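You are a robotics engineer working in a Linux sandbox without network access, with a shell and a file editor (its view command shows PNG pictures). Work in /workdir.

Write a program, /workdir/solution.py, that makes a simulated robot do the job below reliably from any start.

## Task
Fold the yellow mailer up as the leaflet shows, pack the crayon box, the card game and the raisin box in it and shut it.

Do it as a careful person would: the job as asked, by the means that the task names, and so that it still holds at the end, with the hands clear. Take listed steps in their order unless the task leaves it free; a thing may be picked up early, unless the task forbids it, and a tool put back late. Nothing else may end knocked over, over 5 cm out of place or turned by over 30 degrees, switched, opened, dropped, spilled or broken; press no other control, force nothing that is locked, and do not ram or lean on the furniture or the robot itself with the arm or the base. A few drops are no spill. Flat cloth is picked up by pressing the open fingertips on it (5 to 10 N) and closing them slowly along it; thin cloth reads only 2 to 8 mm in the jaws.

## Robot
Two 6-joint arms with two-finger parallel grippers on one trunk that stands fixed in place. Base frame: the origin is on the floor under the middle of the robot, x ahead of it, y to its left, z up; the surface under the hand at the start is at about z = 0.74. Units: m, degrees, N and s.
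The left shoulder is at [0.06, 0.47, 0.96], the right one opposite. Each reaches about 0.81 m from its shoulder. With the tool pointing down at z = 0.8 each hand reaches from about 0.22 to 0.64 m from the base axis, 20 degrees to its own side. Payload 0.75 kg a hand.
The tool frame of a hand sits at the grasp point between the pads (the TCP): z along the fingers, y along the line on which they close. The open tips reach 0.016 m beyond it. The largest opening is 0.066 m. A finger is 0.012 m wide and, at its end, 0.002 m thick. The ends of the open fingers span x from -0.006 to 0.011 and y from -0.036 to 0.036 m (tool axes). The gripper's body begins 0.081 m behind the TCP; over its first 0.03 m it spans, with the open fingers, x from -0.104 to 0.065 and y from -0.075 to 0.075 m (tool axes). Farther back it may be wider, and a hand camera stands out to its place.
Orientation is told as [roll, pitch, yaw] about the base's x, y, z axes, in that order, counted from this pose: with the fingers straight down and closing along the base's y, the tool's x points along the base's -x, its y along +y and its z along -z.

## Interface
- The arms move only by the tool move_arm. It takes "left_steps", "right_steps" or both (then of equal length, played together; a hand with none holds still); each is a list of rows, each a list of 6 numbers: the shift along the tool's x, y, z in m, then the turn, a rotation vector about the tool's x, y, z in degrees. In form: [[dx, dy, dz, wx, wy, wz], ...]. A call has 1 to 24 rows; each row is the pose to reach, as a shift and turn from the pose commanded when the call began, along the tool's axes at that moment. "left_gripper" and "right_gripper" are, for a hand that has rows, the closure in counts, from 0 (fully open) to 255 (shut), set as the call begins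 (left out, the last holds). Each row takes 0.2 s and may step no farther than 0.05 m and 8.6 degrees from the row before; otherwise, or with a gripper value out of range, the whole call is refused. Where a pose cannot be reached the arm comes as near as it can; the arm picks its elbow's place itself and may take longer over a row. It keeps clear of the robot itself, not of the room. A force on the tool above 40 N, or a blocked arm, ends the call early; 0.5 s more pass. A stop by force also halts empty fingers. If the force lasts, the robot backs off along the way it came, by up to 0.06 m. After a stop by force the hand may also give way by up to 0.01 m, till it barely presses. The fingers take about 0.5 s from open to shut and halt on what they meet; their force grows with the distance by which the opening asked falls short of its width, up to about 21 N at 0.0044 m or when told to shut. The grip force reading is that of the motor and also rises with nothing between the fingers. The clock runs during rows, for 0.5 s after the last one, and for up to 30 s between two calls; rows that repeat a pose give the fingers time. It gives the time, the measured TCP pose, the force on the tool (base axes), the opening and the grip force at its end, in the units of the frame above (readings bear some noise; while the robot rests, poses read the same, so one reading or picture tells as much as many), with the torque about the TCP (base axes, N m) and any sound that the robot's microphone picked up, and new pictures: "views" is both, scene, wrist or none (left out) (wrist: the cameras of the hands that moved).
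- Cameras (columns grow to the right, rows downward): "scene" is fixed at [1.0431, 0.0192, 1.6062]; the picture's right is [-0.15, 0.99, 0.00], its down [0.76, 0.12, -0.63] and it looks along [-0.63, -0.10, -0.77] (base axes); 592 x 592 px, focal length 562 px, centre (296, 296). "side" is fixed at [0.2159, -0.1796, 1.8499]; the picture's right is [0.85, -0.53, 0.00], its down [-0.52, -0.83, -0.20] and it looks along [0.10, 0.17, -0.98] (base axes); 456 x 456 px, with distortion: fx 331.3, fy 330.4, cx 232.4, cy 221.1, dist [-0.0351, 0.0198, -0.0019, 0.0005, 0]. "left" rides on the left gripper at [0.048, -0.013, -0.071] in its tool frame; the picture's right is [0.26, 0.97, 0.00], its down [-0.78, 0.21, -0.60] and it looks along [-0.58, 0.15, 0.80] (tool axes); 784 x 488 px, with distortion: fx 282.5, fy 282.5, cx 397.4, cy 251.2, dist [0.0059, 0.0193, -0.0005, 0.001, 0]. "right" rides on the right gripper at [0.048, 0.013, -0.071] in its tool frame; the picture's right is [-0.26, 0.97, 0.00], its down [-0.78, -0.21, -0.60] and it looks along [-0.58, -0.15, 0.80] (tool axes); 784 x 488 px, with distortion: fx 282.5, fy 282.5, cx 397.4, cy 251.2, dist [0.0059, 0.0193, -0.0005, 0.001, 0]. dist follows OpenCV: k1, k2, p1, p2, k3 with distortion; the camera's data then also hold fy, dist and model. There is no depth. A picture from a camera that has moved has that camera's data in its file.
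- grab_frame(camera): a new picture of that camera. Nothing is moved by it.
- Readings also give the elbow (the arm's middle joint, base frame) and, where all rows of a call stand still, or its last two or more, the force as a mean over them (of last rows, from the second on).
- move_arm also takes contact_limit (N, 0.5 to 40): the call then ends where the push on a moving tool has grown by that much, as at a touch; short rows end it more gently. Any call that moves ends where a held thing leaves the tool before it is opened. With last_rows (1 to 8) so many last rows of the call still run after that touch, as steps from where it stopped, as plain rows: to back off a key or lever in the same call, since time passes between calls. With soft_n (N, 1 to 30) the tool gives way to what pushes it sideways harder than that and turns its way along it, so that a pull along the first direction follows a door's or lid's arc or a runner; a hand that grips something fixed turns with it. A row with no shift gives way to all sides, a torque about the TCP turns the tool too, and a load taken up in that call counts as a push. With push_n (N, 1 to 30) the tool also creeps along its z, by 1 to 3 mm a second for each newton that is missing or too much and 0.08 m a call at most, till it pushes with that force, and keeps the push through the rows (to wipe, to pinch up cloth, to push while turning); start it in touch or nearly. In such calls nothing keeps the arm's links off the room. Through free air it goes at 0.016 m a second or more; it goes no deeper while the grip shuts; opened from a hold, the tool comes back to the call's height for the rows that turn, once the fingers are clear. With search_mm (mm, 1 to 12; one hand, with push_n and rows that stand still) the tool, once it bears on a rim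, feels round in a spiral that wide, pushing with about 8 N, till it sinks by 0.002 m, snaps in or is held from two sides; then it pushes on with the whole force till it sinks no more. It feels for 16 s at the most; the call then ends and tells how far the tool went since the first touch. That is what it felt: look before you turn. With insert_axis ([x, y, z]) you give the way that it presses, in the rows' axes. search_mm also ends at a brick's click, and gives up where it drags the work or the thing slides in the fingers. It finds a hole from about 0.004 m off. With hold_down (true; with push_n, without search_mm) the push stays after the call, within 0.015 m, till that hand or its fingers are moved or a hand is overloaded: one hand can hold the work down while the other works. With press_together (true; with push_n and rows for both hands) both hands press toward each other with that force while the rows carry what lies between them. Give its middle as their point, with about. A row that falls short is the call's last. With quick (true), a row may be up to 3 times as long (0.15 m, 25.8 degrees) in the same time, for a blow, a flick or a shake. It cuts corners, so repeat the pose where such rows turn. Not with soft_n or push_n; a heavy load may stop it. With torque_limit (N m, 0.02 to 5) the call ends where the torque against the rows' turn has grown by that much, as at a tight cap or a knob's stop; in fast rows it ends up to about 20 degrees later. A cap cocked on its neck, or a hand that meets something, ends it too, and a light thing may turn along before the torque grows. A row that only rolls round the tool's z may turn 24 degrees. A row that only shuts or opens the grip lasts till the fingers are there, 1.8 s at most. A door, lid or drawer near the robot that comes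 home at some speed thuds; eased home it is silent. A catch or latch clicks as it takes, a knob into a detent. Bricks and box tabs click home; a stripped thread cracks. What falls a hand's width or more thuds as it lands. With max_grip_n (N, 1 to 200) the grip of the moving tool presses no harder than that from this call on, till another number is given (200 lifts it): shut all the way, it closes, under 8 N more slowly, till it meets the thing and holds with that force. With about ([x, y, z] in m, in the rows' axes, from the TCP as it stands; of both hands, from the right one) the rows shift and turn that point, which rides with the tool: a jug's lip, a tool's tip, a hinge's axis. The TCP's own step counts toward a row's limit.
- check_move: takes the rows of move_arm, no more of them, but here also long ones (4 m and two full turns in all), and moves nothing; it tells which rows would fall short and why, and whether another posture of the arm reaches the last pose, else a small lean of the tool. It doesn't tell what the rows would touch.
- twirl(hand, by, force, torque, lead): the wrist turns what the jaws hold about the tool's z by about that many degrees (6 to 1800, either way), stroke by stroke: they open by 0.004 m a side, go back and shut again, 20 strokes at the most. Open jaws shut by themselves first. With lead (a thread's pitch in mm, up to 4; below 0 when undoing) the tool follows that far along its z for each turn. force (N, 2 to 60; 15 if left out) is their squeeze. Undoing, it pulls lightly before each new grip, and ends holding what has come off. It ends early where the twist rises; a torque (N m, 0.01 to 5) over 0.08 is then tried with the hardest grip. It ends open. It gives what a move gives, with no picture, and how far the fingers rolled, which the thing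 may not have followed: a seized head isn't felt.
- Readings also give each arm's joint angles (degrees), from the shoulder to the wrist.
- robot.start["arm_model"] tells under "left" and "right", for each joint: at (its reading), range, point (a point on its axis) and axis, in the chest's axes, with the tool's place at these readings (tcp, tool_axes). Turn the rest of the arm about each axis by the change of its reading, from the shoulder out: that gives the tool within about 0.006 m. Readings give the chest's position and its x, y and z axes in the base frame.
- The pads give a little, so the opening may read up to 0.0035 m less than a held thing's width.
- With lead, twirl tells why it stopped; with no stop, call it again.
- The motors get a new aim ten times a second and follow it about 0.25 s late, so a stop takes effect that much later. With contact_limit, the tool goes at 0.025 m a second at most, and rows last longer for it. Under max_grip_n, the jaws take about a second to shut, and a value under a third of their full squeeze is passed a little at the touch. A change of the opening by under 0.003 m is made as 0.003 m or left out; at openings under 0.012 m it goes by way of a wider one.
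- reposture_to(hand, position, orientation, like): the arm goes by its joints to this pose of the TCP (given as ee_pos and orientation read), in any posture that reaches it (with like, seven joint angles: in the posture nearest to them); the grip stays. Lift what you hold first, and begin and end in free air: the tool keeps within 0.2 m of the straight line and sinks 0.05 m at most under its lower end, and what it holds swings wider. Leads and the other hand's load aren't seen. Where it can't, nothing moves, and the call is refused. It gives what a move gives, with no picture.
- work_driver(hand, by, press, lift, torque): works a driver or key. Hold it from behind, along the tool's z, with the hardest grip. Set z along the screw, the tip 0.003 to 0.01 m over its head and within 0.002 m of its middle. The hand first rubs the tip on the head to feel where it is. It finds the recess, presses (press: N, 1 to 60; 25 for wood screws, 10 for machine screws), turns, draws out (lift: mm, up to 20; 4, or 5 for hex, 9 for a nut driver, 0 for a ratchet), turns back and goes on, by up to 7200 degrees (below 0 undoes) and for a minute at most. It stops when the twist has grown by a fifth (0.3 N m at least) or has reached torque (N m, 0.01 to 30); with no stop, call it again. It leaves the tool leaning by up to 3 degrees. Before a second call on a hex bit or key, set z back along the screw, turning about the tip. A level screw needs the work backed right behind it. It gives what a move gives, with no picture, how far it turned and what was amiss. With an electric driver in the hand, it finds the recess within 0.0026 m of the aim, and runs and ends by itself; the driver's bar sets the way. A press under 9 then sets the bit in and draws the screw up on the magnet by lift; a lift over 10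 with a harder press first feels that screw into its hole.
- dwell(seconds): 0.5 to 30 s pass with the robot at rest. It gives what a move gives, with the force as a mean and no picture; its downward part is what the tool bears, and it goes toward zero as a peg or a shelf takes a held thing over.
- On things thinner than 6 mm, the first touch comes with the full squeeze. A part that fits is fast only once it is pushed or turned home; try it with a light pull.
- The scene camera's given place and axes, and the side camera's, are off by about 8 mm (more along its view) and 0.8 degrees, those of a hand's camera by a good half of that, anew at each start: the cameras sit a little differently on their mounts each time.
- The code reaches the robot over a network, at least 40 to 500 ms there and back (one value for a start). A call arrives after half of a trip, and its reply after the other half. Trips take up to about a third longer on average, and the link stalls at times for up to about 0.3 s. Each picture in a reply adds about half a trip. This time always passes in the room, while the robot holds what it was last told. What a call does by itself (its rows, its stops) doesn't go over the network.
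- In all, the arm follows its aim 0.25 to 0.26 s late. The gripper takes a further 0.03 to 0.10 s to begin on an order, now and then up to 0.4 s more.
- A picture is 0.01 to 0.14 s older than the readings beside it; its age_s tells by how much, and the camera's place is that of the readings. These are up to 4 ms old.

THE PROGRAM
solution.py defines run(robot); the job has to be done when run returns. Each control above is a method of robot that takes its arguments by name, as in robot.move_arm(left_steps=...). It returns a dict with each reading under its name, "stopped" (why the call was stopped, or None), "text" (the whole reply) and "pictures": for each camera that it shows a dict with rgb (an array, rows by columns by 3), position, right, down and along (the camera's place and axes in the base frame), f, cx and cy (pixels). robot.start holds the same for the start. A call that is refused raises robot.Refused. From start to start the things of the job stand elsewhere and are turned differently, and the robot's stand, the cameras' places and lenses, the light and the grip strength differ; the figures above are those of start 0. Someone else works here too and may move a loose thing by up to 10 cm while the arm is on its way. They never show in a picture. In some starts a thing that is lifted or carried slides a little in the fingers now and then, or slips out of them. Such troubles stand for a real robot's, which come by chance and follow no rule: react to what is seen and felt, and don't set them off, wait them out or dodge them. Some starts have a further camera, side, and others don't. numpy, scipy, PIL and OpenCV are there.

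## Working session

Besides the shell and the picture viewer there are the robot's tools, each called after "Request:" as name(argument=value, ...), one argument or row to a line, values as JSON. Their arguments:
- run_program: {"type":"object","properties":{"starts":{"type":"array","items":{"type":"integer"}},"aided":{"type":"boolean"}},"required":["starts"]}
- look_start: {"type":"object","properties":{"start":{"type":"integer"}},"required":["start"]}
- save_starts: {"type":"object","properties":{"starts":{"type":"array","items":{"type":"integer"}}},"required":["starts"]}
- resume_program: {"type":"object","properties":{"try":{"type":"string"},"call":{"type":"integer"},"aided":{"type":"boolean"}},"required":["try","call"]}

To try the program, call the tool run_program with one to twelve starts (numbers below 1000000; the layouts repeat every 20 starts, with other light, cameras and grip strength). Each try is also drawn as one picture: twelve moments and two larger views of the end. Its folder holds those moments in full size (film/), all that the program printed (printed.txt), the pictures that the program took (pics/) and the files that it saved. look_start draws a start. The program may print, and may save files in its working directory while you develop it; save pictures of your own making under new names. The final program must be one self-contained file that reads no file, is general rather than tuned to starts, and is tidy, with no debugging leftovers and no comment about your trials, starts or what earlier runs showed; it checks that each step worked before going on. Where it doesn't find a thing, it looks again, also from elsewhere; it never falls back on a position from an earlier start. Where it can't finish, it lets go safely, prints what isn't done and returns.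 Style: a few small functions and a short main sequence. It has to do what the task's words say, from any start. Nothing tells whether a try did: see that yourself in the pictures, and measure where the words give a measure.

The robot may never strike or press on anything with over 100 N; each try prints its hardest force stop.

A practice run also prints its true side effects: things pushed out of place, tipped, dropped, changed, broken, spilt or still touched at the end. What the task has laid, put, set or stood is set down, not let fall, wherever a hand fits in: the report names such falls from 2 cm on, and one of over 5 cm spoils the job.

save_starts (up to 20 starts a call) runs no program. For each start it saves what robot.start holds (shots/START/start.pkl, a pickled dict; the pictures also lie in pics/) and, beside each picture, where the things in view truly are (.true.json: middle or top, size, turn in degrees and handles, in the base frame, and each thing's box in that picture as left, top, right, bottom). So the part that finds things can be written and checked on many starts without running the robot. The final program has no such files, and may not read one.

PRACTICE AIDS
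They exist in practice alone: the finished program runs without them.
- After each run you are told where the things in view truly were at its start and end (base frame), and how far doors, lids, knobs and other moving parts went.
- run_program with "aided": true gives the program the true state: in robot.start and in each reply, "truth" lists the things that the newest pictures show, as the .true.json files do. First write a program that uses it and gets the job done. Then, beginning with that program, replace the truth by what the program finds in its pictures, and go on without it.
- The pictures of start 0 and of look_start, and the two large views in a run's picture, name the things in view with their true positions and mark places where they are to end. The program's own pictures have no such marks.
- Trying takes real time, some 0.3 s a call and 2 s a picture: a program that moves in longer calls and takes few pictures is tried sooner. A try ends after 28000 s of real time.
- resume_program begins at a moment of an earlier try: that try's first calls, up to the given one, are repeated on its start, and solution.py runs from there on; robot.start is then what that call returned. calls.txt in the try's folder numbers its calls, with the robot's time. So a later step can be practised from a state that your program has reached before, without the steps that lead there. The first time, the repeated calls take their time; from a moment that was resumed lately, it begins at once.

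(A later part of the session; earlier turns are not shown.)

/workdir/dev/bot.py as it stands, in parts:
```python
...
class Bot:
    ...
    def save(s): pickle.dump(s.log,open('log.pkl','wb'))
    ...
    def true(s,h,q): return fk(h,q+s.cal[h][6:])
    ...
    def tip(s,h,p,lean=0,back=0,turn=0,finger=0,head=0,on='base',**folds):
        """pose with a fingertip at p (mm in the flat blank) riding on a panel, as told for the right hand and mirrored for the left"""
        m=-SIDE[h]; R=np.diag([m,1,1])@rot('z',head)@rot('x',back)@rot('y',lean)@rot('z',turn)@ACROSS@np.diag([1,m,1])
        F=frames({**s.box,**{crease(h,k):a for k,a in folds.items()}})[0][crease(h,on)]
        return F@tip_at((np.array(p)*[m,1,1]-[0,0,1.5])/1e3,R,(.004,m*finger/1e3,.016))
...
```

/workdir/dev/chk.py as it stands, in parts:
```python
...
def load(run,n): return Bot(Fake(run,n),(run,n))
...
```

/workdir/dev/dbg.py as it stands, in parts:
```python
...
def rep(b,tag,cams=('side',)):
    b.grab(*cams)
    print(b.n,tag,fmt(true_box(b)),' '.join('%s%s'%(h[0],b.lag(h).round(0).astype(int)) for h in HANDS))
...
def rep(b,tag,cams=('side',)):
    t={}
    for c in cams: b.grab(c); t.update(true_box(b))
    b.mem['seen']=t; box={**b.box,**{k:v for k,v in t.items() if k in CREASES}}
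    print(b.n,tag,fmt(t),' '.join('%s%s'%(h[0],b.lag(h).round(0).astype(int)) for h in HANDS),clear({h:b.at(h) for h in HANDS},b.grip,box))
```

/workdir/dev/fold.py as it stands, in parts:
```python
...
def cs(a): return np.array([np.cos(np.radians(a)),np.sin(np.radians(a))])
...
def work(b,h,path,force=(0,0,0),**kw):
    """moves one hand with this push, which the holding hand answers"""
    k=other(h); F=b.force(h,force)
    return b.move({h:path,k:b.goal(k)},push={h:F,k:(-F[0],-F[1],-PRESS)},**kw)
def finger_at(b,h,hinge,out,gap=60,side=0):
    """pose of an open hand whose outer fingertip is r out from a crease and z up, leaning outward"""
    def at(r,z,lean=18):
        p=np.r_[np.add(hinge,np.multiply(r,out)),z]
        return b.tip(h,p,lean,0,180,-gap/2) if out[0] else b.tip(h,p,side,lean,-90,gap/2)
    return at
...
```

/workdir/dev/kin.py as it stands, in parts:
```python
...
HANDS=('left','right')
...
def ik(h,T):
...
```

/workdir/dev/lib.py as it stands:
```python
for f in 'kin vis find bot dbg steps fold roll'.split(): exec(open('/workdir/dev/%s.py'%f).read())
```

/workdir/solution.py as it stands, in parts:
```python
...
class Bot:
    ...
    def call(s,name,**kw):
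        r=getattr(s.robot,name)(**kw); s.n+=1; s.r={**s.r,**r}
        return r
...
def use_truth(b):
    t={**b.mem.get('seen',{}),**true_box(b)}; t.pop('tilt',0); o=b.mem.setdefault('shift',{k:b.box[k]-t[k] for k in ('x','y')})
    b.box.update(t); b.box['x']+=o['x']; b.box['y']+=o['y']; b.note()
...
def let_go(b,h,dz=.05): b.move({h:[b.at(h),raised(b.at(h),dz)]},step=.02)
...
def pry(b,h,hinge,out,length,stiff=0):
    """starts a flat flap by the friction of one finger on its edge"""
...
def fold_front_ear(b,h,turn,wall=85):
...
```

View /workdir/start0/pics/000_scene.png

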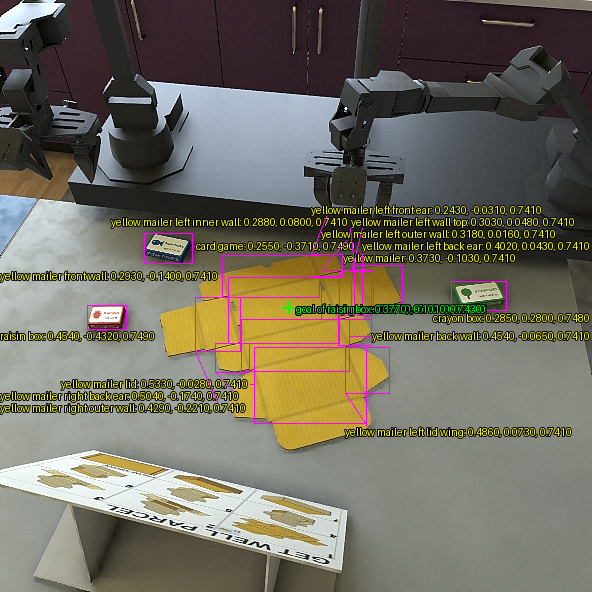

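```bash
cd /workdir; cat runs/047_start16/printed.txt | tail -40; ls runs/047_start16 runs/047_start16/pics | tail -50; cat dev/chk.py
```

```text
226 under front=82 back=41 LFE=-1 LBE=89 RFE=88 RBE=86 RO=37 RT=9 RI=20 | 402 4 -84 t0 l[ 5 -1  0] r[ 3  1 -1] 
229 start front=82 back=41 LFE=-1 LBE=89 RBE=86 RO=14 RT=4 RI=14 | 402 4 -84 t0 l[ 5 -1  0] r[ 1 -1 -2] 
231 under front=82 back=41 LFE=-1 LBE=89 RFE=88 RBE=86 RO=31 RT=9 RI=23 | 402 4 -84 t0 l[ 5 -1  0] r[-1 -1  1] 
233 35 front=82 back=41 LFE=-1 LBE=89 RFE=88 RBE=86 RO=46 RT=9 RI=22 | 402 4 -84 t0 l[ 5 -1  0] r[-3 -1  2] 
235 70 front=82 back=41 LFE=-1 LBE=89 RFE=88 RBE=86 RO=78 RT=6 RI=15 | 402 4 -84 t0 l[ 5 -1  0] r[-2 -3  1] 
237 90 front=82 back=41 LFE=-1 LBE=89 RFE=90 RBE=90 RO=90 RT=6 RI=15 | 402 4 -84 t0 l[ 5 -1  0] r[-2 -2  1] 
239 over front=82 back=41 LFE=-1 LBE=89 RFE=115 RBE=95 RO=93 RT=26 RI=32 | 402 4 -84 t0 l[ 5 -1  0] r[-3 -3  2] 
241 top front=82 back=40 LFE=-1 LBE=89 RFE=117 RBE=98 RO=93 RT=68 RI=32 | 402 4 -84 t0 l[5 0 0] r[-2 -3  3] 
243 rest front=81 back=40 LFE=-1 LBE=89 RFE=90 RBE=89 RO=50 RT=34 RI=15 | 402 4 -84 t0 l[ 5 -1  0] r[ 0 -1 -1] 
pinch 0.0017 32.8
250 91 front=81 back=90 LFE=-1 LBE=87 LO=1 RT=33 RI=15 | 403 0 -84 t0 l[-2 -2  2] r[-1 -2  0] 
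252 pressed front=81 back=92 LFE=-1 LBE=88 LO=2 RT=33 RI=15 | 402 1 -83 t2 l[ 1 -2 -1] r[-1 -2  0] 
254 start back=92 LFE=-1 LBE=88 LO=2 RW=-1 RO=49 RT=33 RI=15 | 402 1 -83 t2 l[ 1 -3 -1] r[ 0 -1 -2] 
256 70 LFE=-1 LBE=88 LO=2 RFE=90 RBE=89 RW=-2 RO=68 RT=34 RI=15 | 402 1 -83 t2 l[ 1 -3 -2] r[0 0 2] 
258 over LFE=-1 LBE=88 LO=1 RFE=90 RBE=89 RW=-6 RO=86 RT=46 RI=18 | 404 3 -82 t0 l[ 2 -3 -2] r[8 5 0] 
260 top LFE=-1 LBE=87 LO=1 RFE=91 RBE=90 RW=-2 RO=90 RT=70 RI=30 | 404 3 -82 t0 l[ 2 -2 -1] r[5 6 5] 
262 16 LFE=-1 LBE=87 LO=1 RFE=92 RBE=90 RW=-1 RO=90 RT=70 RI=61 | 404 3 -82 t0 l[ 2 -2 -1] r[-1  1  4] 
264 0 front=81 LFE=-1 LBE=87 LO=1 RFE=92 RBE=90 RO=90 RT=71 RI=84 | 404 3 -82 t0 l[ 2 -2 -1] r[-1 -5 -1] r.fing~RO:2 r.d405~lid:4
[] 0.0083
266 shut front=82 LFE=-1 LBE=89 RFE=90 RBE=90 RO=90 RT=68 RI=112 | 405 5 -82 t1 l[ 4 -1 -1] r[-3 -4  0] r.fing~RI:1 r.d405~RW:2
268 open front=82 LFE=-1 LBE=88 RFE=90 RBE=90 RO=89 RT=63 RI=100 | 405 5 -82 t1 l[ 4 -1 -1] r[-2 -2  1] r.d405~RW:2
printed.txt
solution.py

runs/047_start16/pics:
271_side.json
271_side.png
276_side.json
276_side.png
279_side.json
279_side.png
281_side.json
281_side.png
284_side.json
284_side.png
286_side.json
286_side.png
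288_side.json
288_side.png
290_side.json
290_side.png
292_side.json
292_side.png
294_side.json
294_side.png
301_side.json
301_side.png
303_side.json
303_side.png
305_side.json
305_side.png
307_side.json
307_side.png
309_side.json
309_side.png
312_side.json
312_side.png
314_side.json
314_side.png
316_side.json
316_side.png
318_side.json
318_side.png
320_side.json
320_side.png
321_scene.json
321_scene.png
322_right.json
322_right.png
323_left.json
323_left.png
exec(open('/workdir/dev/lib.py').read())
class Fake:
    def __init__(s,run,n): s.start=[x for x in pickle.load(open('/workdir/runs/%s/log.pkl'%run,'rb')) if x['n']<=n][-1]['r']
def load(run,n): return Bot(Fake(run,n),(run,n))
def show(b,poses,grips,**ang):
    box={**b.box,**{k.replace('_',' '):v for k,v in ang.items()}}
    print({h[0]:(None if ik(h,T) is None else ik(h,T).round(0)) for h,T in poses.items()},clear(poses,grips,box,12))
def card_tree(box):
    F,_=frames(box); C=np.zeros((len(_G),3))
    for i,T in enumerate(F.values()): C[_GL==i]=apply(T,np.c_[(_G[_GL==i]-300)/1e3,np.zeros((_GL==i).sum())])
    return cKDTree(C)
def cloud(h,T,w,skip=0):
    P=np.vstack(list(hand_parts(h,w).values())); return apply(T,P[P[:,2]<-skip])
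def room(P):
    d=np.hypot(np.maximum(P[:,0]-.175,0),np.maximum(P[:,2]-.833,0)).min()
    return min(d,((P[:,2]-.75-(P[:,0]-.56)*.9)*.74+(P[:,0]<.55)).min())
def B(b,**ang): return {**b.box,**{k.replace('_',' '):v for k,v in ang.items()}}
def best_holder(b,h,cases,us=(0,20,40,60,75),vs=(-40,-20,0,20,40),leans=(0,15,30),backs=(-10,0,10,20),turns=range(-180,180,20),n=4):
    """cases: (box, other hand's pose, its opening)"""
    trees=[card_tree(c[0]) for c in cases]; oth=cKDTree(np.vstack([cloud(other(h),c[1],c[2]) for c in cases])); out=[]
    P0=np.vstack(list(hand_parts(h,0).values())); P0=P0[P0[:,2]<-.02][::3]; C=cKDTree(np.vstack([t.data for t in trees]))
    for u in us:
     for v in vs:
      for l in leans:
       for k in backs:
        for t in turns:
            T=b.tip(h,(u,v,3),l,k,t); q=ik(h,T)
            if q is None or (q<LIM[:,0]+12).any() or (q>LIM[:,1]-12).any() or q[4]<15: continue
            P=apply(T,P0); s=(room(P)*1e3,C.query(P,distance_upper_bound=.04)[0].min()*1e3,oth.query(P,distance_upper_bound=.06)[0].min()*1e3-10)
            out.append((min(s)-.1*(l+abs(k))-.05*u,(u,v,l,k,t),np.round(s),q.round(0)))
    out.sort(key=lambda x:-x[0])
    for o in out[:n]: print(*o[1:])
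_P0={k:(lambda P:P[P[:,2]<-.02][::2])(np.vstack(list(hand_parts(k,0).values()))) for k in HANDS}
def holders(b,k,cases,us,vs,leans=(0,10,20),backs=(0,10,20),turns=range(-180,180,20),n=6,extra=()):
    C=cKDTree(np.vstack([card_tree(c[0]).data for c in cases])); O=cKDTree(np.vstack([cloud(other(k),c[1],c[2]) for c in cases])); res=[]
    def score(hp):
        H=b.tip(k,(*hp[:2],3),*hp[2:]); q=ik(k,H)
        if q is None or (q<LIM[:,0]+12).any() or (q>LIM[:,1]-12).any() or q[4]<15: return None
        P=apply(H,_P0[k]); return np.array((room(P)*1e3,C.query(P,distance_upper_bound=.04)[0].min()*1e3,O.query(P,distance_upper_bound=.06)[0].min()*1e3-10)),q
    for hp in [(u,v,l,kk,t) for u in us for v in vs for l in leans for kk in backs for t in turns]:
        s=score(hp)
        if s is not None: res.append((s[0].min(),hp,s[0].round(),s[1].round()))
    res.sort(key=lambda x:-x[0])
    for r in res[:n]: print(*r[1:])
    for hp in extra: print('  ',hp,score(hp))
def near(h,T,w,box,skip=(),lim=14):
    """nearest panels to the whole hand, fingertips included"""
    F,_=frames(box); names=list(PANELS); w2=w*500
    tips=np.array([(x+4*(z>0),s*(w2+y),z) for z in np.arange(16,-14,-4) for x in np.linspace(-1,1,5)*(6+.38*(16-z)) for y in (0,2+.31*(16-z)) for s in (1,-1)])/1e3
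    parts=dict(hand_parts(h,w),tips=tips); out=[]
    for i,(n,Tp) in enumerate(F.items()):
        if abbr(n) in skip: continue
        tree=cKDTree(apply(Tp,np.c_[(_G[_GL==i]-300)/1e3,np.zeros((_GL==i).sum())])) if (_GL==i).any() else None
        if tree is None: continue
        d,k=min((tree.query(apply(T,P))[0].min()*1e3-1.5,k) for k,P in parts.items())
        if d<lim: out.append('%s~%s:%.0f'%(k,abbr(n),d))
    q=ik(h,T); return ('NO IK' if q is None else str(q.round().astype(int)))+' room %.0f '%(room(cloud(h,T,w))*1e3)+' '.join(out)
```

```bash
cd /workdir; dev/mont 2 1.0 runs/047_start16/pics/320_side.png runs/047_start16/pics/321_scene.png runs/047_start16/pics/322_right.png runs/047_start16/pics/323_left.png; cat runs/047_start16/pics/320_side.json | head -30; ls shots/16 shots/16/pics; python3 -c "
import json;d=json.load(open('shots/16/pics/'+[f for f in __import__('os').listdir('shots/16/pics') if f.endswith('side.true.json') or f.endswith('scene.true.json')][0]))
for t in d['things']: print(t)
"
```

```text
{"position": [0.2006, -0.1068, 1.8416], "right": [0.8108, -0.5853, 0.0], "down": [-0.5708, -0.7907, -0.2214], "along": [0.1296, 0.1795, -0.9752], "f": 344.5, "cx": 232.4, "cy": 221.1, "fy": 343.6, "dist": [-0.0351, 0.0198, -0.0019, 0.0005, 0], "model": "radial", "age_s": 0.045}shots/16:
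pics
start.pkl

shots/16/pics:
000_left.json
000_left.png
000_left.true.json
000_right.json
000_right.png
000_right.true.json
000_scene.json
000_scene.png
000_scene.true.json
000_side.json
000_side.png
000_side.true.json
{'name': 'yellow mailer', 'centre': [0.35, 0.145, 0.741], 'size': [0.196, 0.113, 0.003], 'yaw': 146.0, 'tilt': 0, 'foot_top_z': [0.74, 0.743], 'box': [195, 188, 255, 223]}
{'name': 'crayon box', 'centre': [0.357, 0.363, 0.748], 'size': [0.092, 0.05, 0.017], 'yaw': -25.0, 'tilt': 0, 'foot_top_z': [0.74, 0.757], 'box': [174, 143, 203, 163]}
{'name': 'yellow mailer inside', 'top': [0.348, 0.142, 0.743], 'size': [0.152, 0.086], 'yaw': 146.0}
{'name': 'card game', 'centre': [0.551, -0.341, 0.749], 'size': [0.085, 0.054, 0.018], 'yaw': -67.0, 'tilt': 0, 'foot_top_z': [0.74, 0.758], 'box': [349, 276, 383, 305]}
{'name': 'raisin box', 'centre': [0.368, -0.368, 0.749], 'size': [0.062, 0.044, 0.018], 'yaw': 21.0, 'tilt': 0, 'foot_top_z': [0.74, 0.758], 'box': [314, 320, 338, 346]}
{'name': 'yellow mailer front wall', 'centre': [0.4, 0.219, 0.741], 'moves': 'turns', 'axis': [0.83, -0.56, 0.0], 'pivot': [0.382, 0.192, 0.741], 'now': 0.0, 'shut_open': [90.0, 0.0], 'box': [195, 169, 253, 190]}
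{'name': 'yellow mailer left lid wing', 'centre': [0.344, -0.064, 0.741], 'handles': [[0.358, -0.086, 0.741]], 'moves': 'turns', 'axis': [-0.56, -0.83, 0.0], 'pivot': [0.325, -0.049, 0.741], 'now': 0.0, 'shut_open': [90.0, 0.0], 'box': [252, 242, 265, 272]}
{'name': 'yellow mailer right front ear', 'centre': [0.299, 0.284, 0.741], 'handles': [[0.281, 0.292, 0.741]], 'moves': 'turns', 'axis': [0.56, 0.83, 0.0], 'pivot': [0.321, 0.272, 0.741], 'now': -0.0, 'shut_open': [90.0, 0.0], 'box': [180, 172, 196, 190]}
{'name': 'yellow mailer right outer wall', 'centre': [0.241, 0.218, 0.741], 'moves': 'turns', 'axis': [0.56, 0.83, 0.0], 'pivot': [0.268, 0.199, 0.741], 'now': -0.0, 'shut_open': [90.0, 0.0], 'box': [174, 189, 195, 224]}
{'name': 'yellow mailer left front ear', 'centre': [0.499, 0.151, 0.741], 'handles': [[0.513, 0.137, 0.741]], 'moves': 'turns', 'axis': [-0.56, -0.83, 0.0], 'pivot': [0.479, 0.167, 0.741], 'now': -0.0, 'shut_open': [90.0, 0.0], 'box': [252, 170, 268, 187]}
{'name': 'yellow mailer back wall', 'centre': [0.301, 0.071, 0.741], 'moves': 'turns', 'axis': [-0.83, 0.56, 0.0], 'pivot': [0.319, 0.098, 0.741], 'now': -0.0, 'shut_open': [90.0, 0.0], 'box': [196, 221, 255, 242]}
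{'name': 'yellow mailer tuck flap', 'centre': [0.206, -0.072, 0.741], 'handles': [[0.194, -0.089, 0.741]], 'moves': 'turns', 'axis': [-0.83, 0.56, 0.0], 'pivot': [0.222, -0.047, 0.741], 'now': -0.0, 'shut_open': [90.0, 0.0], 'box': [209, 275, 253, 294]}
{'name': 'yellow mailer left outer wall', 'centre': [0.459, 0.072, 0.741], 'moves': 'turns', 'axis': [-0.56, -0.83, 0.0], 'pivot': [0.432, 0.09, 0.741], 'now': -0.0, 'shut_open': [90.0, 0.0], 'box': [254, 187, 275, 221]}
{'name': 'yellow mailer right wall top', 'centre': [0.211, 0.238, 0.741], 'moves': 'turns', 'axis': [0.56, 0.83, 0.0], 'pivot': [0.214, 0.236, 0.741], 'now': -0.0, 'shut_open': [90.0, 0.0], 'box': [173, 190, 175, 223]}
{'name': 'yellow mailer lid', 'centre': [0.252, -0.002, 0.741], 'moves': 'turns', 'axis': [-0.83, 0.56, 0.0], 'pivot': [0.283, 0.044, 0.741], 'now': -0.0, 'shut_open': [90.0, 0.0], 'box': [198, 241, 255, 275]}
{'name': 'yellow mailer right back ear', 'centre': [0.202, 0.139, 0.741], 'handles': [[0.188, 0.153, 0.741]], 'moves': 'turns', 'axis': [0.56, 0.83, 0.0], 'pivot': [0.221, 0.123, 0.741], 'now': 0.0, 'shut_open': [90.0, 0.0], 'box': [180, 224, 196, 242]}
```

View /workdir/v/a.png

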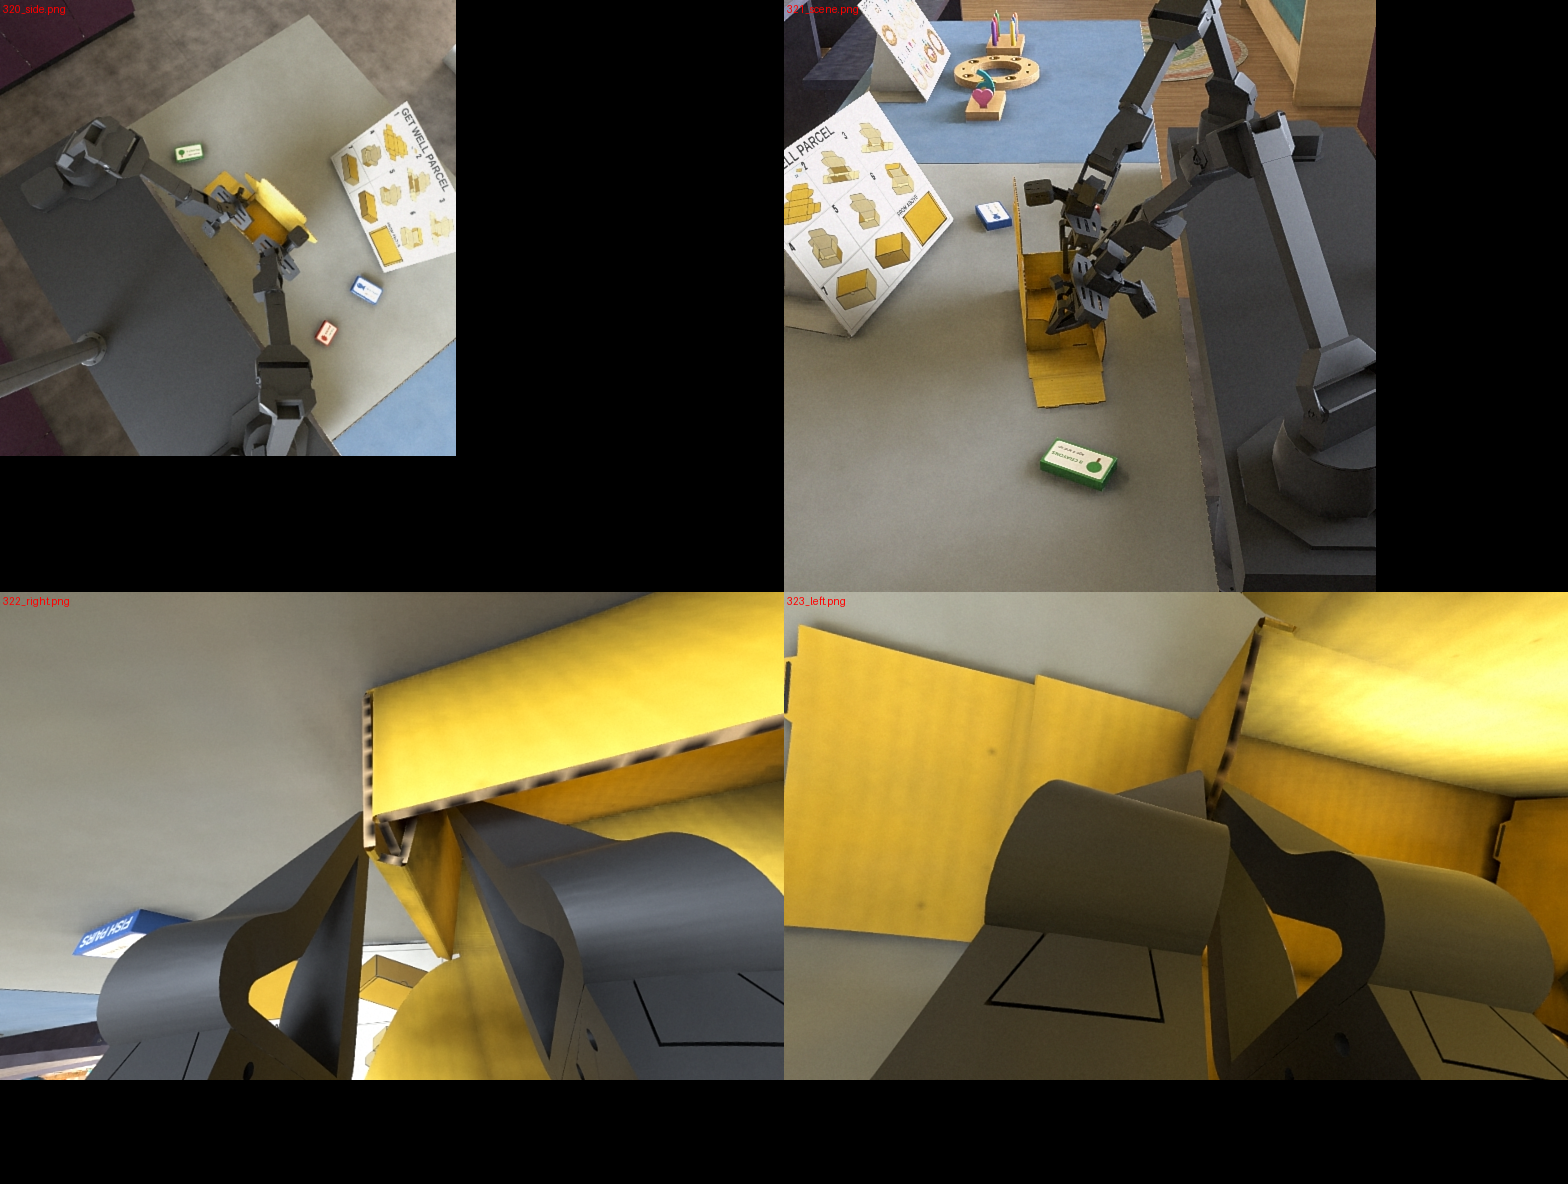

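```bash
cd /workdir; for r in 037 038 039 040; do echo == $r; grep -E "swung|front=1[0-9][0-9]|TEXT" runs/${r}_start16/printed.txt | cut -c1-170; sed -n '/^def run/,$p' runs/${r}_start16/solution.py | cut -c1-220; done
```

```text
== 037
def run(robot):
    b=Bot(robot,('036_start16',130))
    try:
        h='right'; fly(b,{h:finger_at(b,h,(20,-56.5),(0,-1))(72,100)},grip={h:.06})
        trial(b,h,20,4.5,20,(3,6,9,12),30)
        trial(b,h,20,4.5,20,(3,6,9,12,15,18,21,24,30,36))
    finally: b.save()
== 038
def run(robot):
    b=Bot(robot,('036_start16',130))
    try:
        h='right'; fly(b,{h:finger_at(b,h,(20,-56.5),(0,-1))(72,100)},grip={h:.06})
        for a in ((20,3,8,.004),(20,3,8,.02),(20,3,20,.02),(20,2,8,.02),(20,4.5,8,.02),(20,4.5,8,.004),(20,4.5,20,.02),(10,4.5,8,.02,15),(10,4.5,0,.02,15),(10,3,0,.02,15),(10,3,20,.02,15),(0,6,8,.02,22),(0,6,20,.02,22)):
    finally: b.save()
== 039
163   swung76 front=80 back=41 LBE=89 RBE=86 | 398 4 -87 t0 l[ 4 -2  0] r[1 6 3] hands:30
165   swung124 front=122 back=41 LBE=89 RBE=86 | 398 4 -86 t0 l[ 4 -2  0] r[-1  1  0] 
TEXT 166 stopped in row 5 (right hand): the force on the tool passed its limit at 40 N (the readings are from after the stop); the commanded pose is now the measured one 
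    a=part[-1]; work(b,h,[at(*tip(a),lean) for a in part],force*np.r_[-cs(a)[1]*np.array(out),cs(a)[0]],grip=grip,step=.012,hold=1); rep(b,'  swung%d'%a)
def run(robot):
    b=Bot(robot,('036_start16',130))
    try:
        fold_front(b,'right'); rep(b,'front'); use_truth(b)
        assert b.box['front']>70
        for h in HANDS[::-1]:
            fold_front_ear(b,h); let_go(b,other(h),.12); peek(b,'front ear')
            if h=='right': hold(b,'right',45,15,20,0,100); b.grab('side'); use_truth(b)
    finally: b.save()
== 040
167 top130 front=130 back=41 LBE=89 RBE=86 | 398 4 -86 t0 l[ 4 -2  0] r[ 0  1 -1] 
171 top138 front=137 back=41 LFE=-4 LBE=89 RFE=-4 RBE=86 | 399 4 -86 t0 l[ 4 -2  0] r[ 2 -2 -3] 
175 top138 front=137 back=41 LFE=-4 LBE=89 RFE=-4 RBE=86 | 399 4 -86 t0 l[ 4 -2  0] r[ 3 -1 -3] 
180 top138 front=137 back=41 LFE=-5 LBE=89 RFE=-5 RBE=86 | 399 4 -86 t0 l[ 5 -2  0] r[ 3  0 -3] 
185 top138 front=137 back=41 LFE=-5 LBE=89 RFE=-5 RBE=86 | 399 4 -85 t0 l[ 5 -2  0] r[ 3  0 -3] 
191 top138 front=137 back=41 LFE=-4 LBE=89 RFE=-4 RBE=86 | 400 5 -85 t0 l[ 5 -2  0] r[ 3  1 -2] 
def run(robot):
    b=Bot(robot,('039_start16',165)); h='right'; out=(0,-1)
    try:
        at=finger_at(b,h,(60,-56.5),out,30,20); tip=lambda a:at(*(48*cs(a)+1.5*cs(a-90)+[0,1.5]),15)
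        for top,wait in ((130,0),(138,0),(138,1),(138,1),(138,2),(138,4)):
            work(b,h,[tip(a) for a in np.arange(top,100,-12)[::-1]],2.5*np.r_[0,cs(top)[1],cs(top)[0]],step=.008,hold=1); rep(b,'top%d'%top)
            for _ in range(wait): b.call('dwell',seconds=30)
            work(b,h,[tip(a) for a in np.arange(top,45,-12)],step=.005,hold=1); rep(b,'rest')
    finally: b.save()
```

```bash
cd /workdir; ls runs/040_start16 runs/039_start16 | grep -v png | head -20; tail -12 runs/039_start16/printed.txt | cut -c1-200; grep -n "" runs/039_start16/calls.txt | tail -4 | cut -c1-250; cat runs/040_start16/printed.txt | cut -c1-150
cat > dev/e1.py <<'E'
def run(robot):
    b=Bot(robot,('040_start16',171)); h='right'; out=(0,-1)
    try:
        at=finger_at(b,h,(60,-56.5),out,30,20); tip=lambda a:at(*(48*cs(a)+1.5*cs(a-90)+[0,1.5]),15)
        for top,F in ((141,3),(145,4),(150,6),(155,8),(160,10)):
            work(b,h,[tip(top)],F*np.r_[0,cs(top)[1],cs(top)[0]],step=.002,hold=1); print(b.r[h+'_contact_force']); rep(b,'top%d'%top,('side','scene',h))
        work(b,h,[tip(a) for a in np.arange(top,55,-12)],step=.005,hold=1); rep(b,'rest')
    finally: b.save()
E
dev/mk e1.py
```

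```text
runs/039_start16:
calls.txt
film
log.pkl
pics
printed.txt
solution.py

runs/040_start16:
calls.txt
film
log.pkl
pics
printed.txt
solution.py
    swing(b,h,(60,-56.5),(0,-1),64.5,b.box['front'],172,2.5,15,wait=3,gap=30,side=20)
    ~~~~~^^^^^^^^^^^^^^^^^^^^^^^^^^^^^^^^^^^^^^^^^^^^^^^^^^^^^^^^^^^^^^^^^^^^^^^^^^^^
  File "solution.py", line 457, in swing
    a=part[-1]; work(b,h,[at(*tip(a),lean) for a in part],force*np.r_[-cs(a)[1]*np.array(out),cs(a)[0]],grip=grip,step=.012,hold=1); rep(b,'  swung%d'%a)
                ~~~~^^^^^^^^^^^^^^^^^^^^^^^^^^^^^^^^^^^^^^^^^^^^^^^^^^^^^^^^^^^^^^^^^^^^^^^^^^^^^^^^^^^^^^^^^^^^^^^^^^^^^^^^^^^^^^^
  File "solution.py", line 421, in work
    return b.move({h:path,k:b.goal(k)},push={h:F,k:(-F[0],-F[1],-PRESS)},**kw)
           ~~~~~~^^^^^^^^^^^^^^^^^^^^^^^^^^^^^^^^^^^^^^^^^^^^^^^^^^^^^^^^^^^^^
  File "solution.py", line 286, in move
    s.note(tag); raise Trouble('a move was stopped: %s'%r['stopped'])
                 ^^^^^^^^^^^^^^^^^^^^^^^^^^^^^^^^^^^^^^^^^^^^^^^^^^^^
<run_path>.Trouble: a move was stopped: stopped in row 5 (right hand): the force on the tool passed its limit at 40 N (the readings are from after the stop); the commanded pose is now the measured one
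163:163 288.0 s grab_frame
164:164 290.4 s move_arm
165:165 290.5 s grab_frame
166:166 292.3 s move_arm
167 top130 front=130 back=41 LBE=89 RBE=86 | 398 4 -86 t0 l[ 4 -2  0] r[ 0  1 -1] 
169 rest front=69 back=41 LBE=89 RBE=86 | 398 4 -86 t0 l[ 4 -2  0] r[0 1 0] 
171 top138 front=137 back=41 LFE=-4 LBE=89 RFE=-4 RBE=86 | 399 4 -86 t0 l[ 4 -2  0] r[ 2 -2 -3] 
173 rest front=75 back=41 LFE=-1 LBE=89 RFE=-1 RBE=86 | 399 4 -86 t0 l[ 4 -2  0] r[-1  1  2] 
175 top138 front=137 back=41 LFE=-4 LBE=89 RFE=-4 RBE=86 | 399 4 -86 t0 l[ 4 -2  0] r[ 3 -1 -3] 
178 rest front=82 back=41 LFE=-1 LBE=89 RFE=-1 RBE=86 | 399 4 -86 t0 l[ 5 -2  0] r[-1  2  2] 
180 top138 front=137 back=41 LFE=-5 LBE=89 RFE=-5 RBE=86 | 399 4 -86 t0 l[ 5 -2  0] r[ 3  0 -3] 
183 rest front=80 back=41 LFE=-1 LBE=89 RFE=-1 RBE=86 | 399 4 -85 t0 l[ 5 -2  0] r[1 2 0] 
185 top138 front=137 back=41 LFE=-5 LBE=89 RFE=-5 RBE=86 | 399 4 -85 t0 l[ 5 -2  0] r[ 3  0 -3] 
189 rest front=80 back=41 LFE=-1 LBE=89 RFE=-1 RBE=86 | 400 5 -85 t0 l[ 5 -2 -1] r[ 1  1 -1] 
191 top138 front=137 back=41 LFE=-4 LBE=89 RFE=-4 RBE=86 | 400 5 -85 t0 l[ 5 -2  0] r[ 3  1 -2] 
197 rest front=79 back=41 LFE=-1 LBE=89 RFE=-1 RBE=86 | 401 5 -85 t0 l[ 5 -1 -1] r[0 2 0] 
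```

Request:
resume_program(
  try="040_start16",
  call=171,
  aided=true,
)

```text
start 16: the program ran to its end; ended at 319 s after 23 calls; force stops 0; side effects: parcel is still touched; parcel front is still touched; picture: runs/052_start16/film.png
truly, at the start (base frame, m): yellow mailer middle [0.35, 0.145, 0.741], turned 146.0 degrees; crayon box middle [0.357, 0.363, 0.748], turned -25.0 degrees; yellow mailer inside top [0.348, 0.142, 0.743], turned 146.0 degrees; card game middle [0.551, -0.341, 0.749], turned -67.0 degrees; raisin box middle [0.368, -0.368, 0.749], turned 21.0 degrees; yellow mailer front wall middle [0.4, 0.219, 0.741], turned to 0.0 degrees (shut 90.0, open 0.0); yellow mailer left lid wing middle [0.344, -0.064, 0.741], turned to 0.0 degrees (shut 90.0, open 0.0); yellow mailer right front ear middle [0.299, 0.284, 0.741], turned to -0.0 degrees (shut 90.0, open 0.0); yellow mailer right outer wall middle [0.241, 0.218, 0.741], turned to -0.0 degrees (shut 90.0, open 0.0); yellow mailer left front ear middle [0.499, 0.151, 0.741], turned to -0.0 degrees (shut 90.0, open 0.0); yellow mailer back wall middle [0.301, 0.071, 0.741], turned to -0.0 degrees (shut 90.0, open 0.0); yellow mailer tuck flap middle [0.206, -0.072, 0.741], turned to -0.0 degrees (shut 90.0, open 0.0); yellow mailer left outer wall middle [0.459, 0.072, 0.741], turned to -0.0 degrees (shut 90.0, open 0.0); yellow mailer right wall top middle [0.211, 0.238, 0.741], turned to -0.0 degrees (shut 90.0, open 0.0); yellow mailer lid middle [0.252, -0.002, 0.741], turned to -0.0 degrees (shut 90.0, open 0.0); yellow mailer right back ear middle [0.202, 0.139, 0.741], turned to 0.0 degrees (shut 90.0, open 0.0)
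truly, at the end (base frame, m): yellow mailer middle [0.4, 0.004, 0.741], turned -85.0 degrees; crayon box middle [0.357, 0.363, 0.748], turned -25.0 degrees; yellow mailer inside top [0.404, 0.005, 0.743], turned -85.0 degrees; card game middle [0.551, -0.341, 0.749], turned -67.0 degrees; raisin box middle [0.368, -0.368, 0.749], turned 21.0 degrees; yellow mailer right front ear middle [0.337, -0.116, 0.772], turned to -36.1 degrees (shut 90.0, open 0.0); yellow mailer front wall middle [0.342, 0.0, 0.774], turned to 87.4 degrees (shut 90.0, open 0.0); yellow mailer left back ear middle [0.455, 0.105, 0.781], turned to 89.1 degrees (shut 90.0, open 0.0); yellow mailer back wall middle [0.481, 0.011, 0.763], turned to 41.3 degrees (shut 90.0, open 0.0); yellow mailer left outer wall middle [0.389, 0.135, 0.742], turned to 0.0 degrees (shut 90.0, open 0.0); yellow mailer left front ear middle [0.318, 0.113, 0.772], turned to -36.1 degrees (shut 90.0, open 0.0); yellow mailer right outer wall middle [0.411, -0.126, 0.742], turned to 0.1 degrees (shut 90.0, open 0.0); yellow mailer left wall top middle [0.386, 0.171, 0.742], turned to 0.2 degrees (shut 90.0, open 0.0); yellow mailer right back ear middle [0.471, -0.087, 0.781], turned to 85.5 degrees (shut 90.0, open 0.0); yellow mailer right wall top middle [0.414, -0.162, 0.742], turned to 0.3 degrees (shut 90.0, open 0.0); yellow mailer lid middle [0.546, 0.017, 0.82], turned to -0.4 degrees (shut 90.0, open 0.0)
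truly, parts that move: yellow mailer front wall turns from 90 (shut) to 0 (open) degrees: 0 at the start, 0 to 159.5 on the way, 87.4 at the end; yellow mailer left lid wing turns from 90 (shut) to 0 (open) degrees: 0 at the start, 0 to 0 on the way, 0 at the end; yellow mailer right front ear turns from 90 (shut) to 0 (open) degrees: -0 at the start, -72.5 to -0 on the way, -36.1 at the end; yellow mailer right outer wall turns from 90 (shut) to 0 (open) degrees: -0 at the start, -0 to 0.1 on the way, 0.1 at the end; yellow mailer left front ear turns from 90 (shut) to 0 (open) degrees: -0 at the start, -72.5 to 0.2 on the way, -36.1 at the end; yellow mailer back wall turns from 90 (shut) to 0 (open) degrees: -0 at the start, -0 to 87.9 on the way, 41.3 at the end; yellow mailer tuck flap turns from 90 (shut) to 0 (open) degrees: -0 at the start, -0 to 0.1 on the way, 0 at the end; yellow mailer left outer wall turns from 90 (shut) to 0 (open) degrees: -0 at the start, -0 to 0.1 on the way, 0 at the end
[-9.5, -7.7, 7.1]
175 top141 front=139 back=41 LFE=-8 LBE=89 RFE=-8 RBE=86 | 399 4 -86 t0 l[ 5 -2  0] r[ 3 -2 -2] 
[-9.8, -6.7, 10.8]
179 top145 front=142 back=41 LFE=-14 LBE=89 RFE=-14 RBE=86 | 399 4 -85 t0 l[ 5 -2  0] r[ 2 -2 -1] 
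[-8.1, -3.5, 15.5]
183 top150 front=147 back=41 LFE=-28 LBE=89 RFE=-28 RBE=86 | 400 4 -85 t0 l[ 5 -2  0] r[ 2 -2  0] 
[-5.9, -0.5, 16.8]
187 top155 front=153 back=41 LFE=-50 LBE=89 RFE=-50 RBE=86 | 400 4 -85 t0 l[ 5 -2  0] r[ 2 -1  1] 
[-2.5, 1.5, 15.3]
191 top160 front=160 back=41 LFE=-72 LBE=89 RFE=-72 RBE=86 | 400 4 -85 t0 l[ 5 -2  0] r[ 2 -1 -1] hands:28
194 rest front=87 back=41 LFE=-36 LBE=89 RFE=-36 RBE=86 | 400 4 -85 t0 l[ 5 -2  0] r[0 2 1]
```

```bash
cd /workdir
cat > dev/e1.py <<'E'
def run(robot):
    b=Bot(robot,('052_start16',191)); h,k='right','left'; out=(0,-1)
    try:
        at=finger_at(b,h,(60,-56.5),out,30,20); tip=lambda a:at(*(48*cs(a)+1.5*cs(a-90)+[0,1.5]),15)
        b.call('dwell',seconds=30)
        work(b,h,[tip(a) for a in np.arange(160,65,-12)],step=.005,hold=1); let_go(b,h,.06); rep(b,'rest',('side','scene')); use_truth(b)
        fold_front_ear(b,h,90); rep(b,'ear',('side','scene')); use_truth(b)
        pry(b,h,(166.7,0),(1,0),66); rep(b,'rest',('side','scene')); use_truth(b)
    finally: b.save()
E
dev/mk e1.py; grep -n "pry\|fold_front_ear" runs/049_start16/solution.py | tail -5 | cut -c1-200; cat runs/049_start16/printed.txt | cut -c1-150
```

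```text
466:    pry(b,h,(20,-56.5),(0,-1),64.5,(0,)); rep(b,'rest'); use_truth(b)
468:def fold_front_ear(b,h,turn,wall=85):
478:    pry(b,h,(94.8,85),(1,0),52.2); rep(b,'rest'); use_truth(b)
536:        use_truth(b); hold(b,h,35,20,22,0,100); fold_front_ear(b,k,90); rep(b,'ear'); use_truth(b)
537:        pry(b,k,(166.7,0),(1,0),66); rep(b,'rest'); let_go(b,h,.12); let_go(b,k,.05); rep(b,'free'); use_truth(b)
end 152
pinch 0.0017 32.9
236   twisted front=84 back=41 LFE=152 LBE=89 RFE=88 RBE=86 RT=2 | 400 3 -84 t0 l[-2 -1  1] r[ 1 -1 -1] hands:16
239   88 front=84 back=41 LFE=89 LBE=89 RFE=88 RBE=86 RT=2 | 400 3 -85 t0 l[-2 -1  1] r[ 1 -1 -1] 
242 ear front=82 back=41 LFE=89 LBE=89 RFE=88 RBE=86 RT=2 | 400 3 -85 t0 l[0 0 1] r[ 1 -1 -1] 
248   24 front=82 back=41 LFE=89 LBE=89 LT=12 LI=12 RFE=88 RBE=86 RT=2 | 400 3 -85 t0 l[ 2  1 -1] r[ 1 -1  0] 
250   pried front=82 back=41 LFE=89 LBE=89 LT=17 LI=33 RFE=88 RBE=86 RT=2 | 400 3 -85 t0 l[0 1 2] r[ 1 -1  0] 
252 rest front=82 back=41 LFE=89 LBE=89 LT=2 LI=11 RFE=88 RBE=86 RT=2 | 400 3 -85 t0 l[-2  1  0] r[ 1 -1 -1] 
255 free front=82 back=41 LFE=89 LBE=89 LT=2 LI=11 RFE=88 RBE=86 | 399 1 -85 t0 l[0 1 0] r[-1  0 -1] 
pinch 0.0017 33.1
261 90 back=89 LT=2 LI=11 RFE=88 RBE=89 RO=1 RT=2 RI=12 | 401 3 -85 t0 l[0 1 1] r[-1  0  1] 
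263 83 back=83 LT=2 LI=11 RFE=88 RBE=88 RO=1 RT=2 RI=12 | 401 3 -86 t0 l[0 1 1] r[ 0 -1  1] 
266 around back=83 LFE=89 LBE=89 LT=2 RFE=88 RBE=88 RO=1 RT=2 | 401 3 -86 t0 l[-1  1  1] r[ 0 -1  1] 
pinch 0.002 33.2
270 both back=83 LFE=90 LBE=91 LT=2 LI=11 RFE=88 RBE=88 | 401 2 -86 t0 l[-1  1  2] r[-2  0  1] l.fing~LFE:1
[1.8, -0.6, 9.1]
273 down21 front=82 LFE=90 LBE=89 LT=2 LI=11 RFE=88 RBE=88 | 400 2 -86 t0 l[ 0 -2 -1] r[-1 -1  0] l.fing~LFE:1
[1.2, 1.7, 12.7]
276 down18 front=82 LFE=89 LBE=89 LT=2 LI=11 RFE=88 RBE=88 | 400 2 -86 t0 l[ 1 -3 -1] r[-1 -1  0] l.fing~LFE:1
[0.2, -0.6, 19.3]
279 down15 front=82 LFE=89 LBE=89 LT=2 LI=11 RFE=88 RBE=88 | 400 2 -86 t0 l[ 1 -3  2] r[-1 -1  0] l.fing~LFE:1
```

Request:
resume_program(
  try="052_start16",
  call=191,
  aided=true,
)

```text
start 16: the program crashed; ended at 350 s after 5 calls; force stops 0; side effects: parcel is still touched; picture: runs/053_start16/film.png
truly, at the start (base frame, m): yellow mailer middle [0.35, 0.145, 0.741], turned 146.0 degrees; crayon box middle [0.357, 0.363, 0.748], turned -25.0 degrees; yellow mailer inside top [0.348, 0.142, 0.743], turned 146.0 degrees; card game middle [0.551, -0.341, 0.749], turned -67.0 degrees; raisin box middle [0.368, -0.368, 0.749], turned 21.0 degrees; yellow mailer front wall middle [0.4, 0.219, 0.741], turned to 0.0 degrees (shut 90.0, open 0.0); yellow mailer left lid wing middle [0.344, -0.064, 0.741], turned to 0.0 degrees (shut 90.0, open 0.0); yellow mailer right front ear middle [0.299, 0.284, 0.741], turned to -0.0 degrees (shut 90.0, open 0.0); yellow mailer right outer wall middle [0.241, 0.218, 0.741], turned to -0.0 degrees (shut 90.0, open 0.0); yellow mailer left front ear middle [0.499, 0.151, 0.741], turned to -0.0 degrees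 (shut 90.0, open 0.0); yellow mailer back wall middle [0.301, 0.071, 0.741], turned to -0.0 degrees (shut 90.0, open 0.0); yellow mailer tuck flap middle [0.206, -0.072, 0.741], turned to -0.0 degrees (shut 90.0, open 0.0); yellow mailer left outer wall middle [0.459, 0.072, 0.741], turned to -0.0 degrees (shut 90.0, open 0.0); yellow mailer right wall top middle [0.211, 0.238, 0.741], turned to -0.0 degrees (shut 90.0, open 0.0); yellow mailer lid middle [0.252, -0.002, 0.741], turned to -0.0 degrees (shut 90.0, open 0.0); yellow mailer right back ear middle [0.202, 0.139, 0.741], turned to 0.0 degrees (shut 90.0, open 0.0)
truly, at the end (base frame, m): yellow mailer middle [0.4, 0.004, 0.741], turned -85.0 degrees; crayon box middle [0.357, 0.363, 0.748], turned -25.0 degrees; yellow mailer inside top [0.404, 0.005, 0.743], turned -85.0 degrees; card game middle [0.551, -0.341, 0.749], turned -67.0 degrees; raisin box middle [0.368, -0.368, 0.749], turned 21.0 degrees; yellow mailer left back ear middle [0.455, 0.105, 0.781], turned to 89.1 degrees (shut 90.0, open 0.0); yellow mailer back wall middle [0.481, 0.011, 0.763], turned to 41.3 degrees (shut 90.0, open 0.0); yellow mailer front wall middle [0.347, 0.0, 0.774], turned to 95.3 degrees (shut 90.0, open 0.0); yellow mailer left outer wall middle [0.389, 0.135, 0.742], turned to 0.0 degrees (shut 90.0, open 0.0); yellow mailer right front ear middle [0.34, -0.115, 0.774], turned to -42.0 degrees (shut 90.0, open 0.0); yellow mailer left front ear middle [0.32, 0.111, 0.774], turned to -42.0 degrees (shut 90.0, open 0.0); yellow mailer left wall top middle [0.386, 0.171, 0.742], turned to 0.2 degrees (shut 90.0, open 0.0); yellow mailer lid middle [0.546, 0.017, 0.82], turned to -0.4 degrees (shut 90.0, open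 0.0); yellow mailer right back ear middle [0.472, -0.087, 0.781], turned to 85.5 degrees (shut 90.0, open 0.0); yellow mailer right outer wall middle [0.411, -0.126, 0.742], turned to 0.1 degrees (shut 90.0, open 0.0); yellow mailer left lid wing middle [0.537, 0.128, 0.821], turned to 0.0 degrees (shut 90.0, open 0.0)
truly, parts that move: yellow mailer front wall turns from 90 (shut) to 0 (open) degrees: 0 at the start, 0 to 159.6 on the way, 95.3 at the end; yellow mailer left lid wing turns from 90 (shut) to 0 (open) degrees: 0 at the start, 0 to 0 on the way, 0 at the end; yellow mailer right front ear turns from 90 (shut) to 0 (open) degrees: -0 at the start, -73.5 to -0 on the way, -42 at the end; yellow mailer right outer wall turns from 90 (shut) to 0 (open) degrees: -0 at the start, -0 to 0.1 on the way, 0.1 at the end; yellow mailer left front ear turns from 90 (shut) to 0 (open) degrees: -0 at the start, -73.5 to -0 on the way, -42 at the end; yellow mailer back wall turns from 90 (shut) to 0 (open) degrees: -0 at the start, -0 to 41.3 on the way, 41.3 at the end; yellow mailer tuck flap turns from 90 (shut) to 0 (open) degrees: -0 at the start, -0 to -0 on the way, -0 at the end; yellow mailer left outer wall turns from 90 (shut) to 0 (open) degrees: -0 at the start, -0 to -0 on the way, 0 at the end
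196 rest front=95 back=41 LFE=-42 LBE=89 RFE=-42 RBE=86 | 400 4 -85 t0 l[ 5 -2  0] r[ 1  2 -1] 
Traceback (most recent call last):
  File "solution.py", line 543, in run
    fold_front_ear(b,h,90); rep(b,'ear',('side','scene')); use_truth(b)
    ~~~~~~~~~~~~~~^^^^^^^^
  File "solution.py", line 473, in fold_front_ear
    end=next(a for a in range(152,100,-2) if path_ok(h,[at(x) for x in np.linspace(start,a,9)],b.solve(h,T),5)); print('end',end)
  File "solution.py", line 473, in <genexpr>
    end=next(a for a in range(152,100,-2) if path_ok(h,[at(x) for x in np.linspace(start,a,9)],b.solve(h,T),5)); print('end',end)
                                                                                               ~~~~~~~^^^^^
  File "solution.py", line 245, in solve
    if q is None or np.any(q-off<LIM[:,0]+2) or np.any(q-off>LIM[:,1]-2): raise Trouble('the %s hand cannot reach %s %s'%(h,T[:3,3],q))
                                                                          ^^^^^^^^^^^^^^^^^^^^^^^^^^^^^^^^^^^^^^^^^^^^^^^^^^^^^^^^^^^^^
<run_path>.Trouble: the right hand cannot reach [ 0.3327 -0.1278  0.8027] [ 49.7502  32.2127  94.7266   4.4518  56.9093 174.1935]
```

```bash
cd /workdir/dev; cat > t.py <<'E'
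exec(open('chk.py').read())
b=load('053_start16',196)
for h in HANDS:
  for t in (70,90,110): print(h,t,ik(h,b.tip(h,(131,-100,1.5),0,90,t,on='front_ear',front_ear=-42,front=90)).round())
E
python3 t.py
```

```text
left 70 [-55.  29. 101.   0.  50. 148.]
left 90 [-55.  29. 101.   0.  50. 168.]
left 110 [ -55.   29.  101.    0.   50. -172.]
right 70 [  52.   30.   99.   -0.   51. -161.]
right 90 [ 52.  30.  99.  -0.  51. 179.]
right 110 [ 52.  30.  99.  -0.  51. 159.]
```

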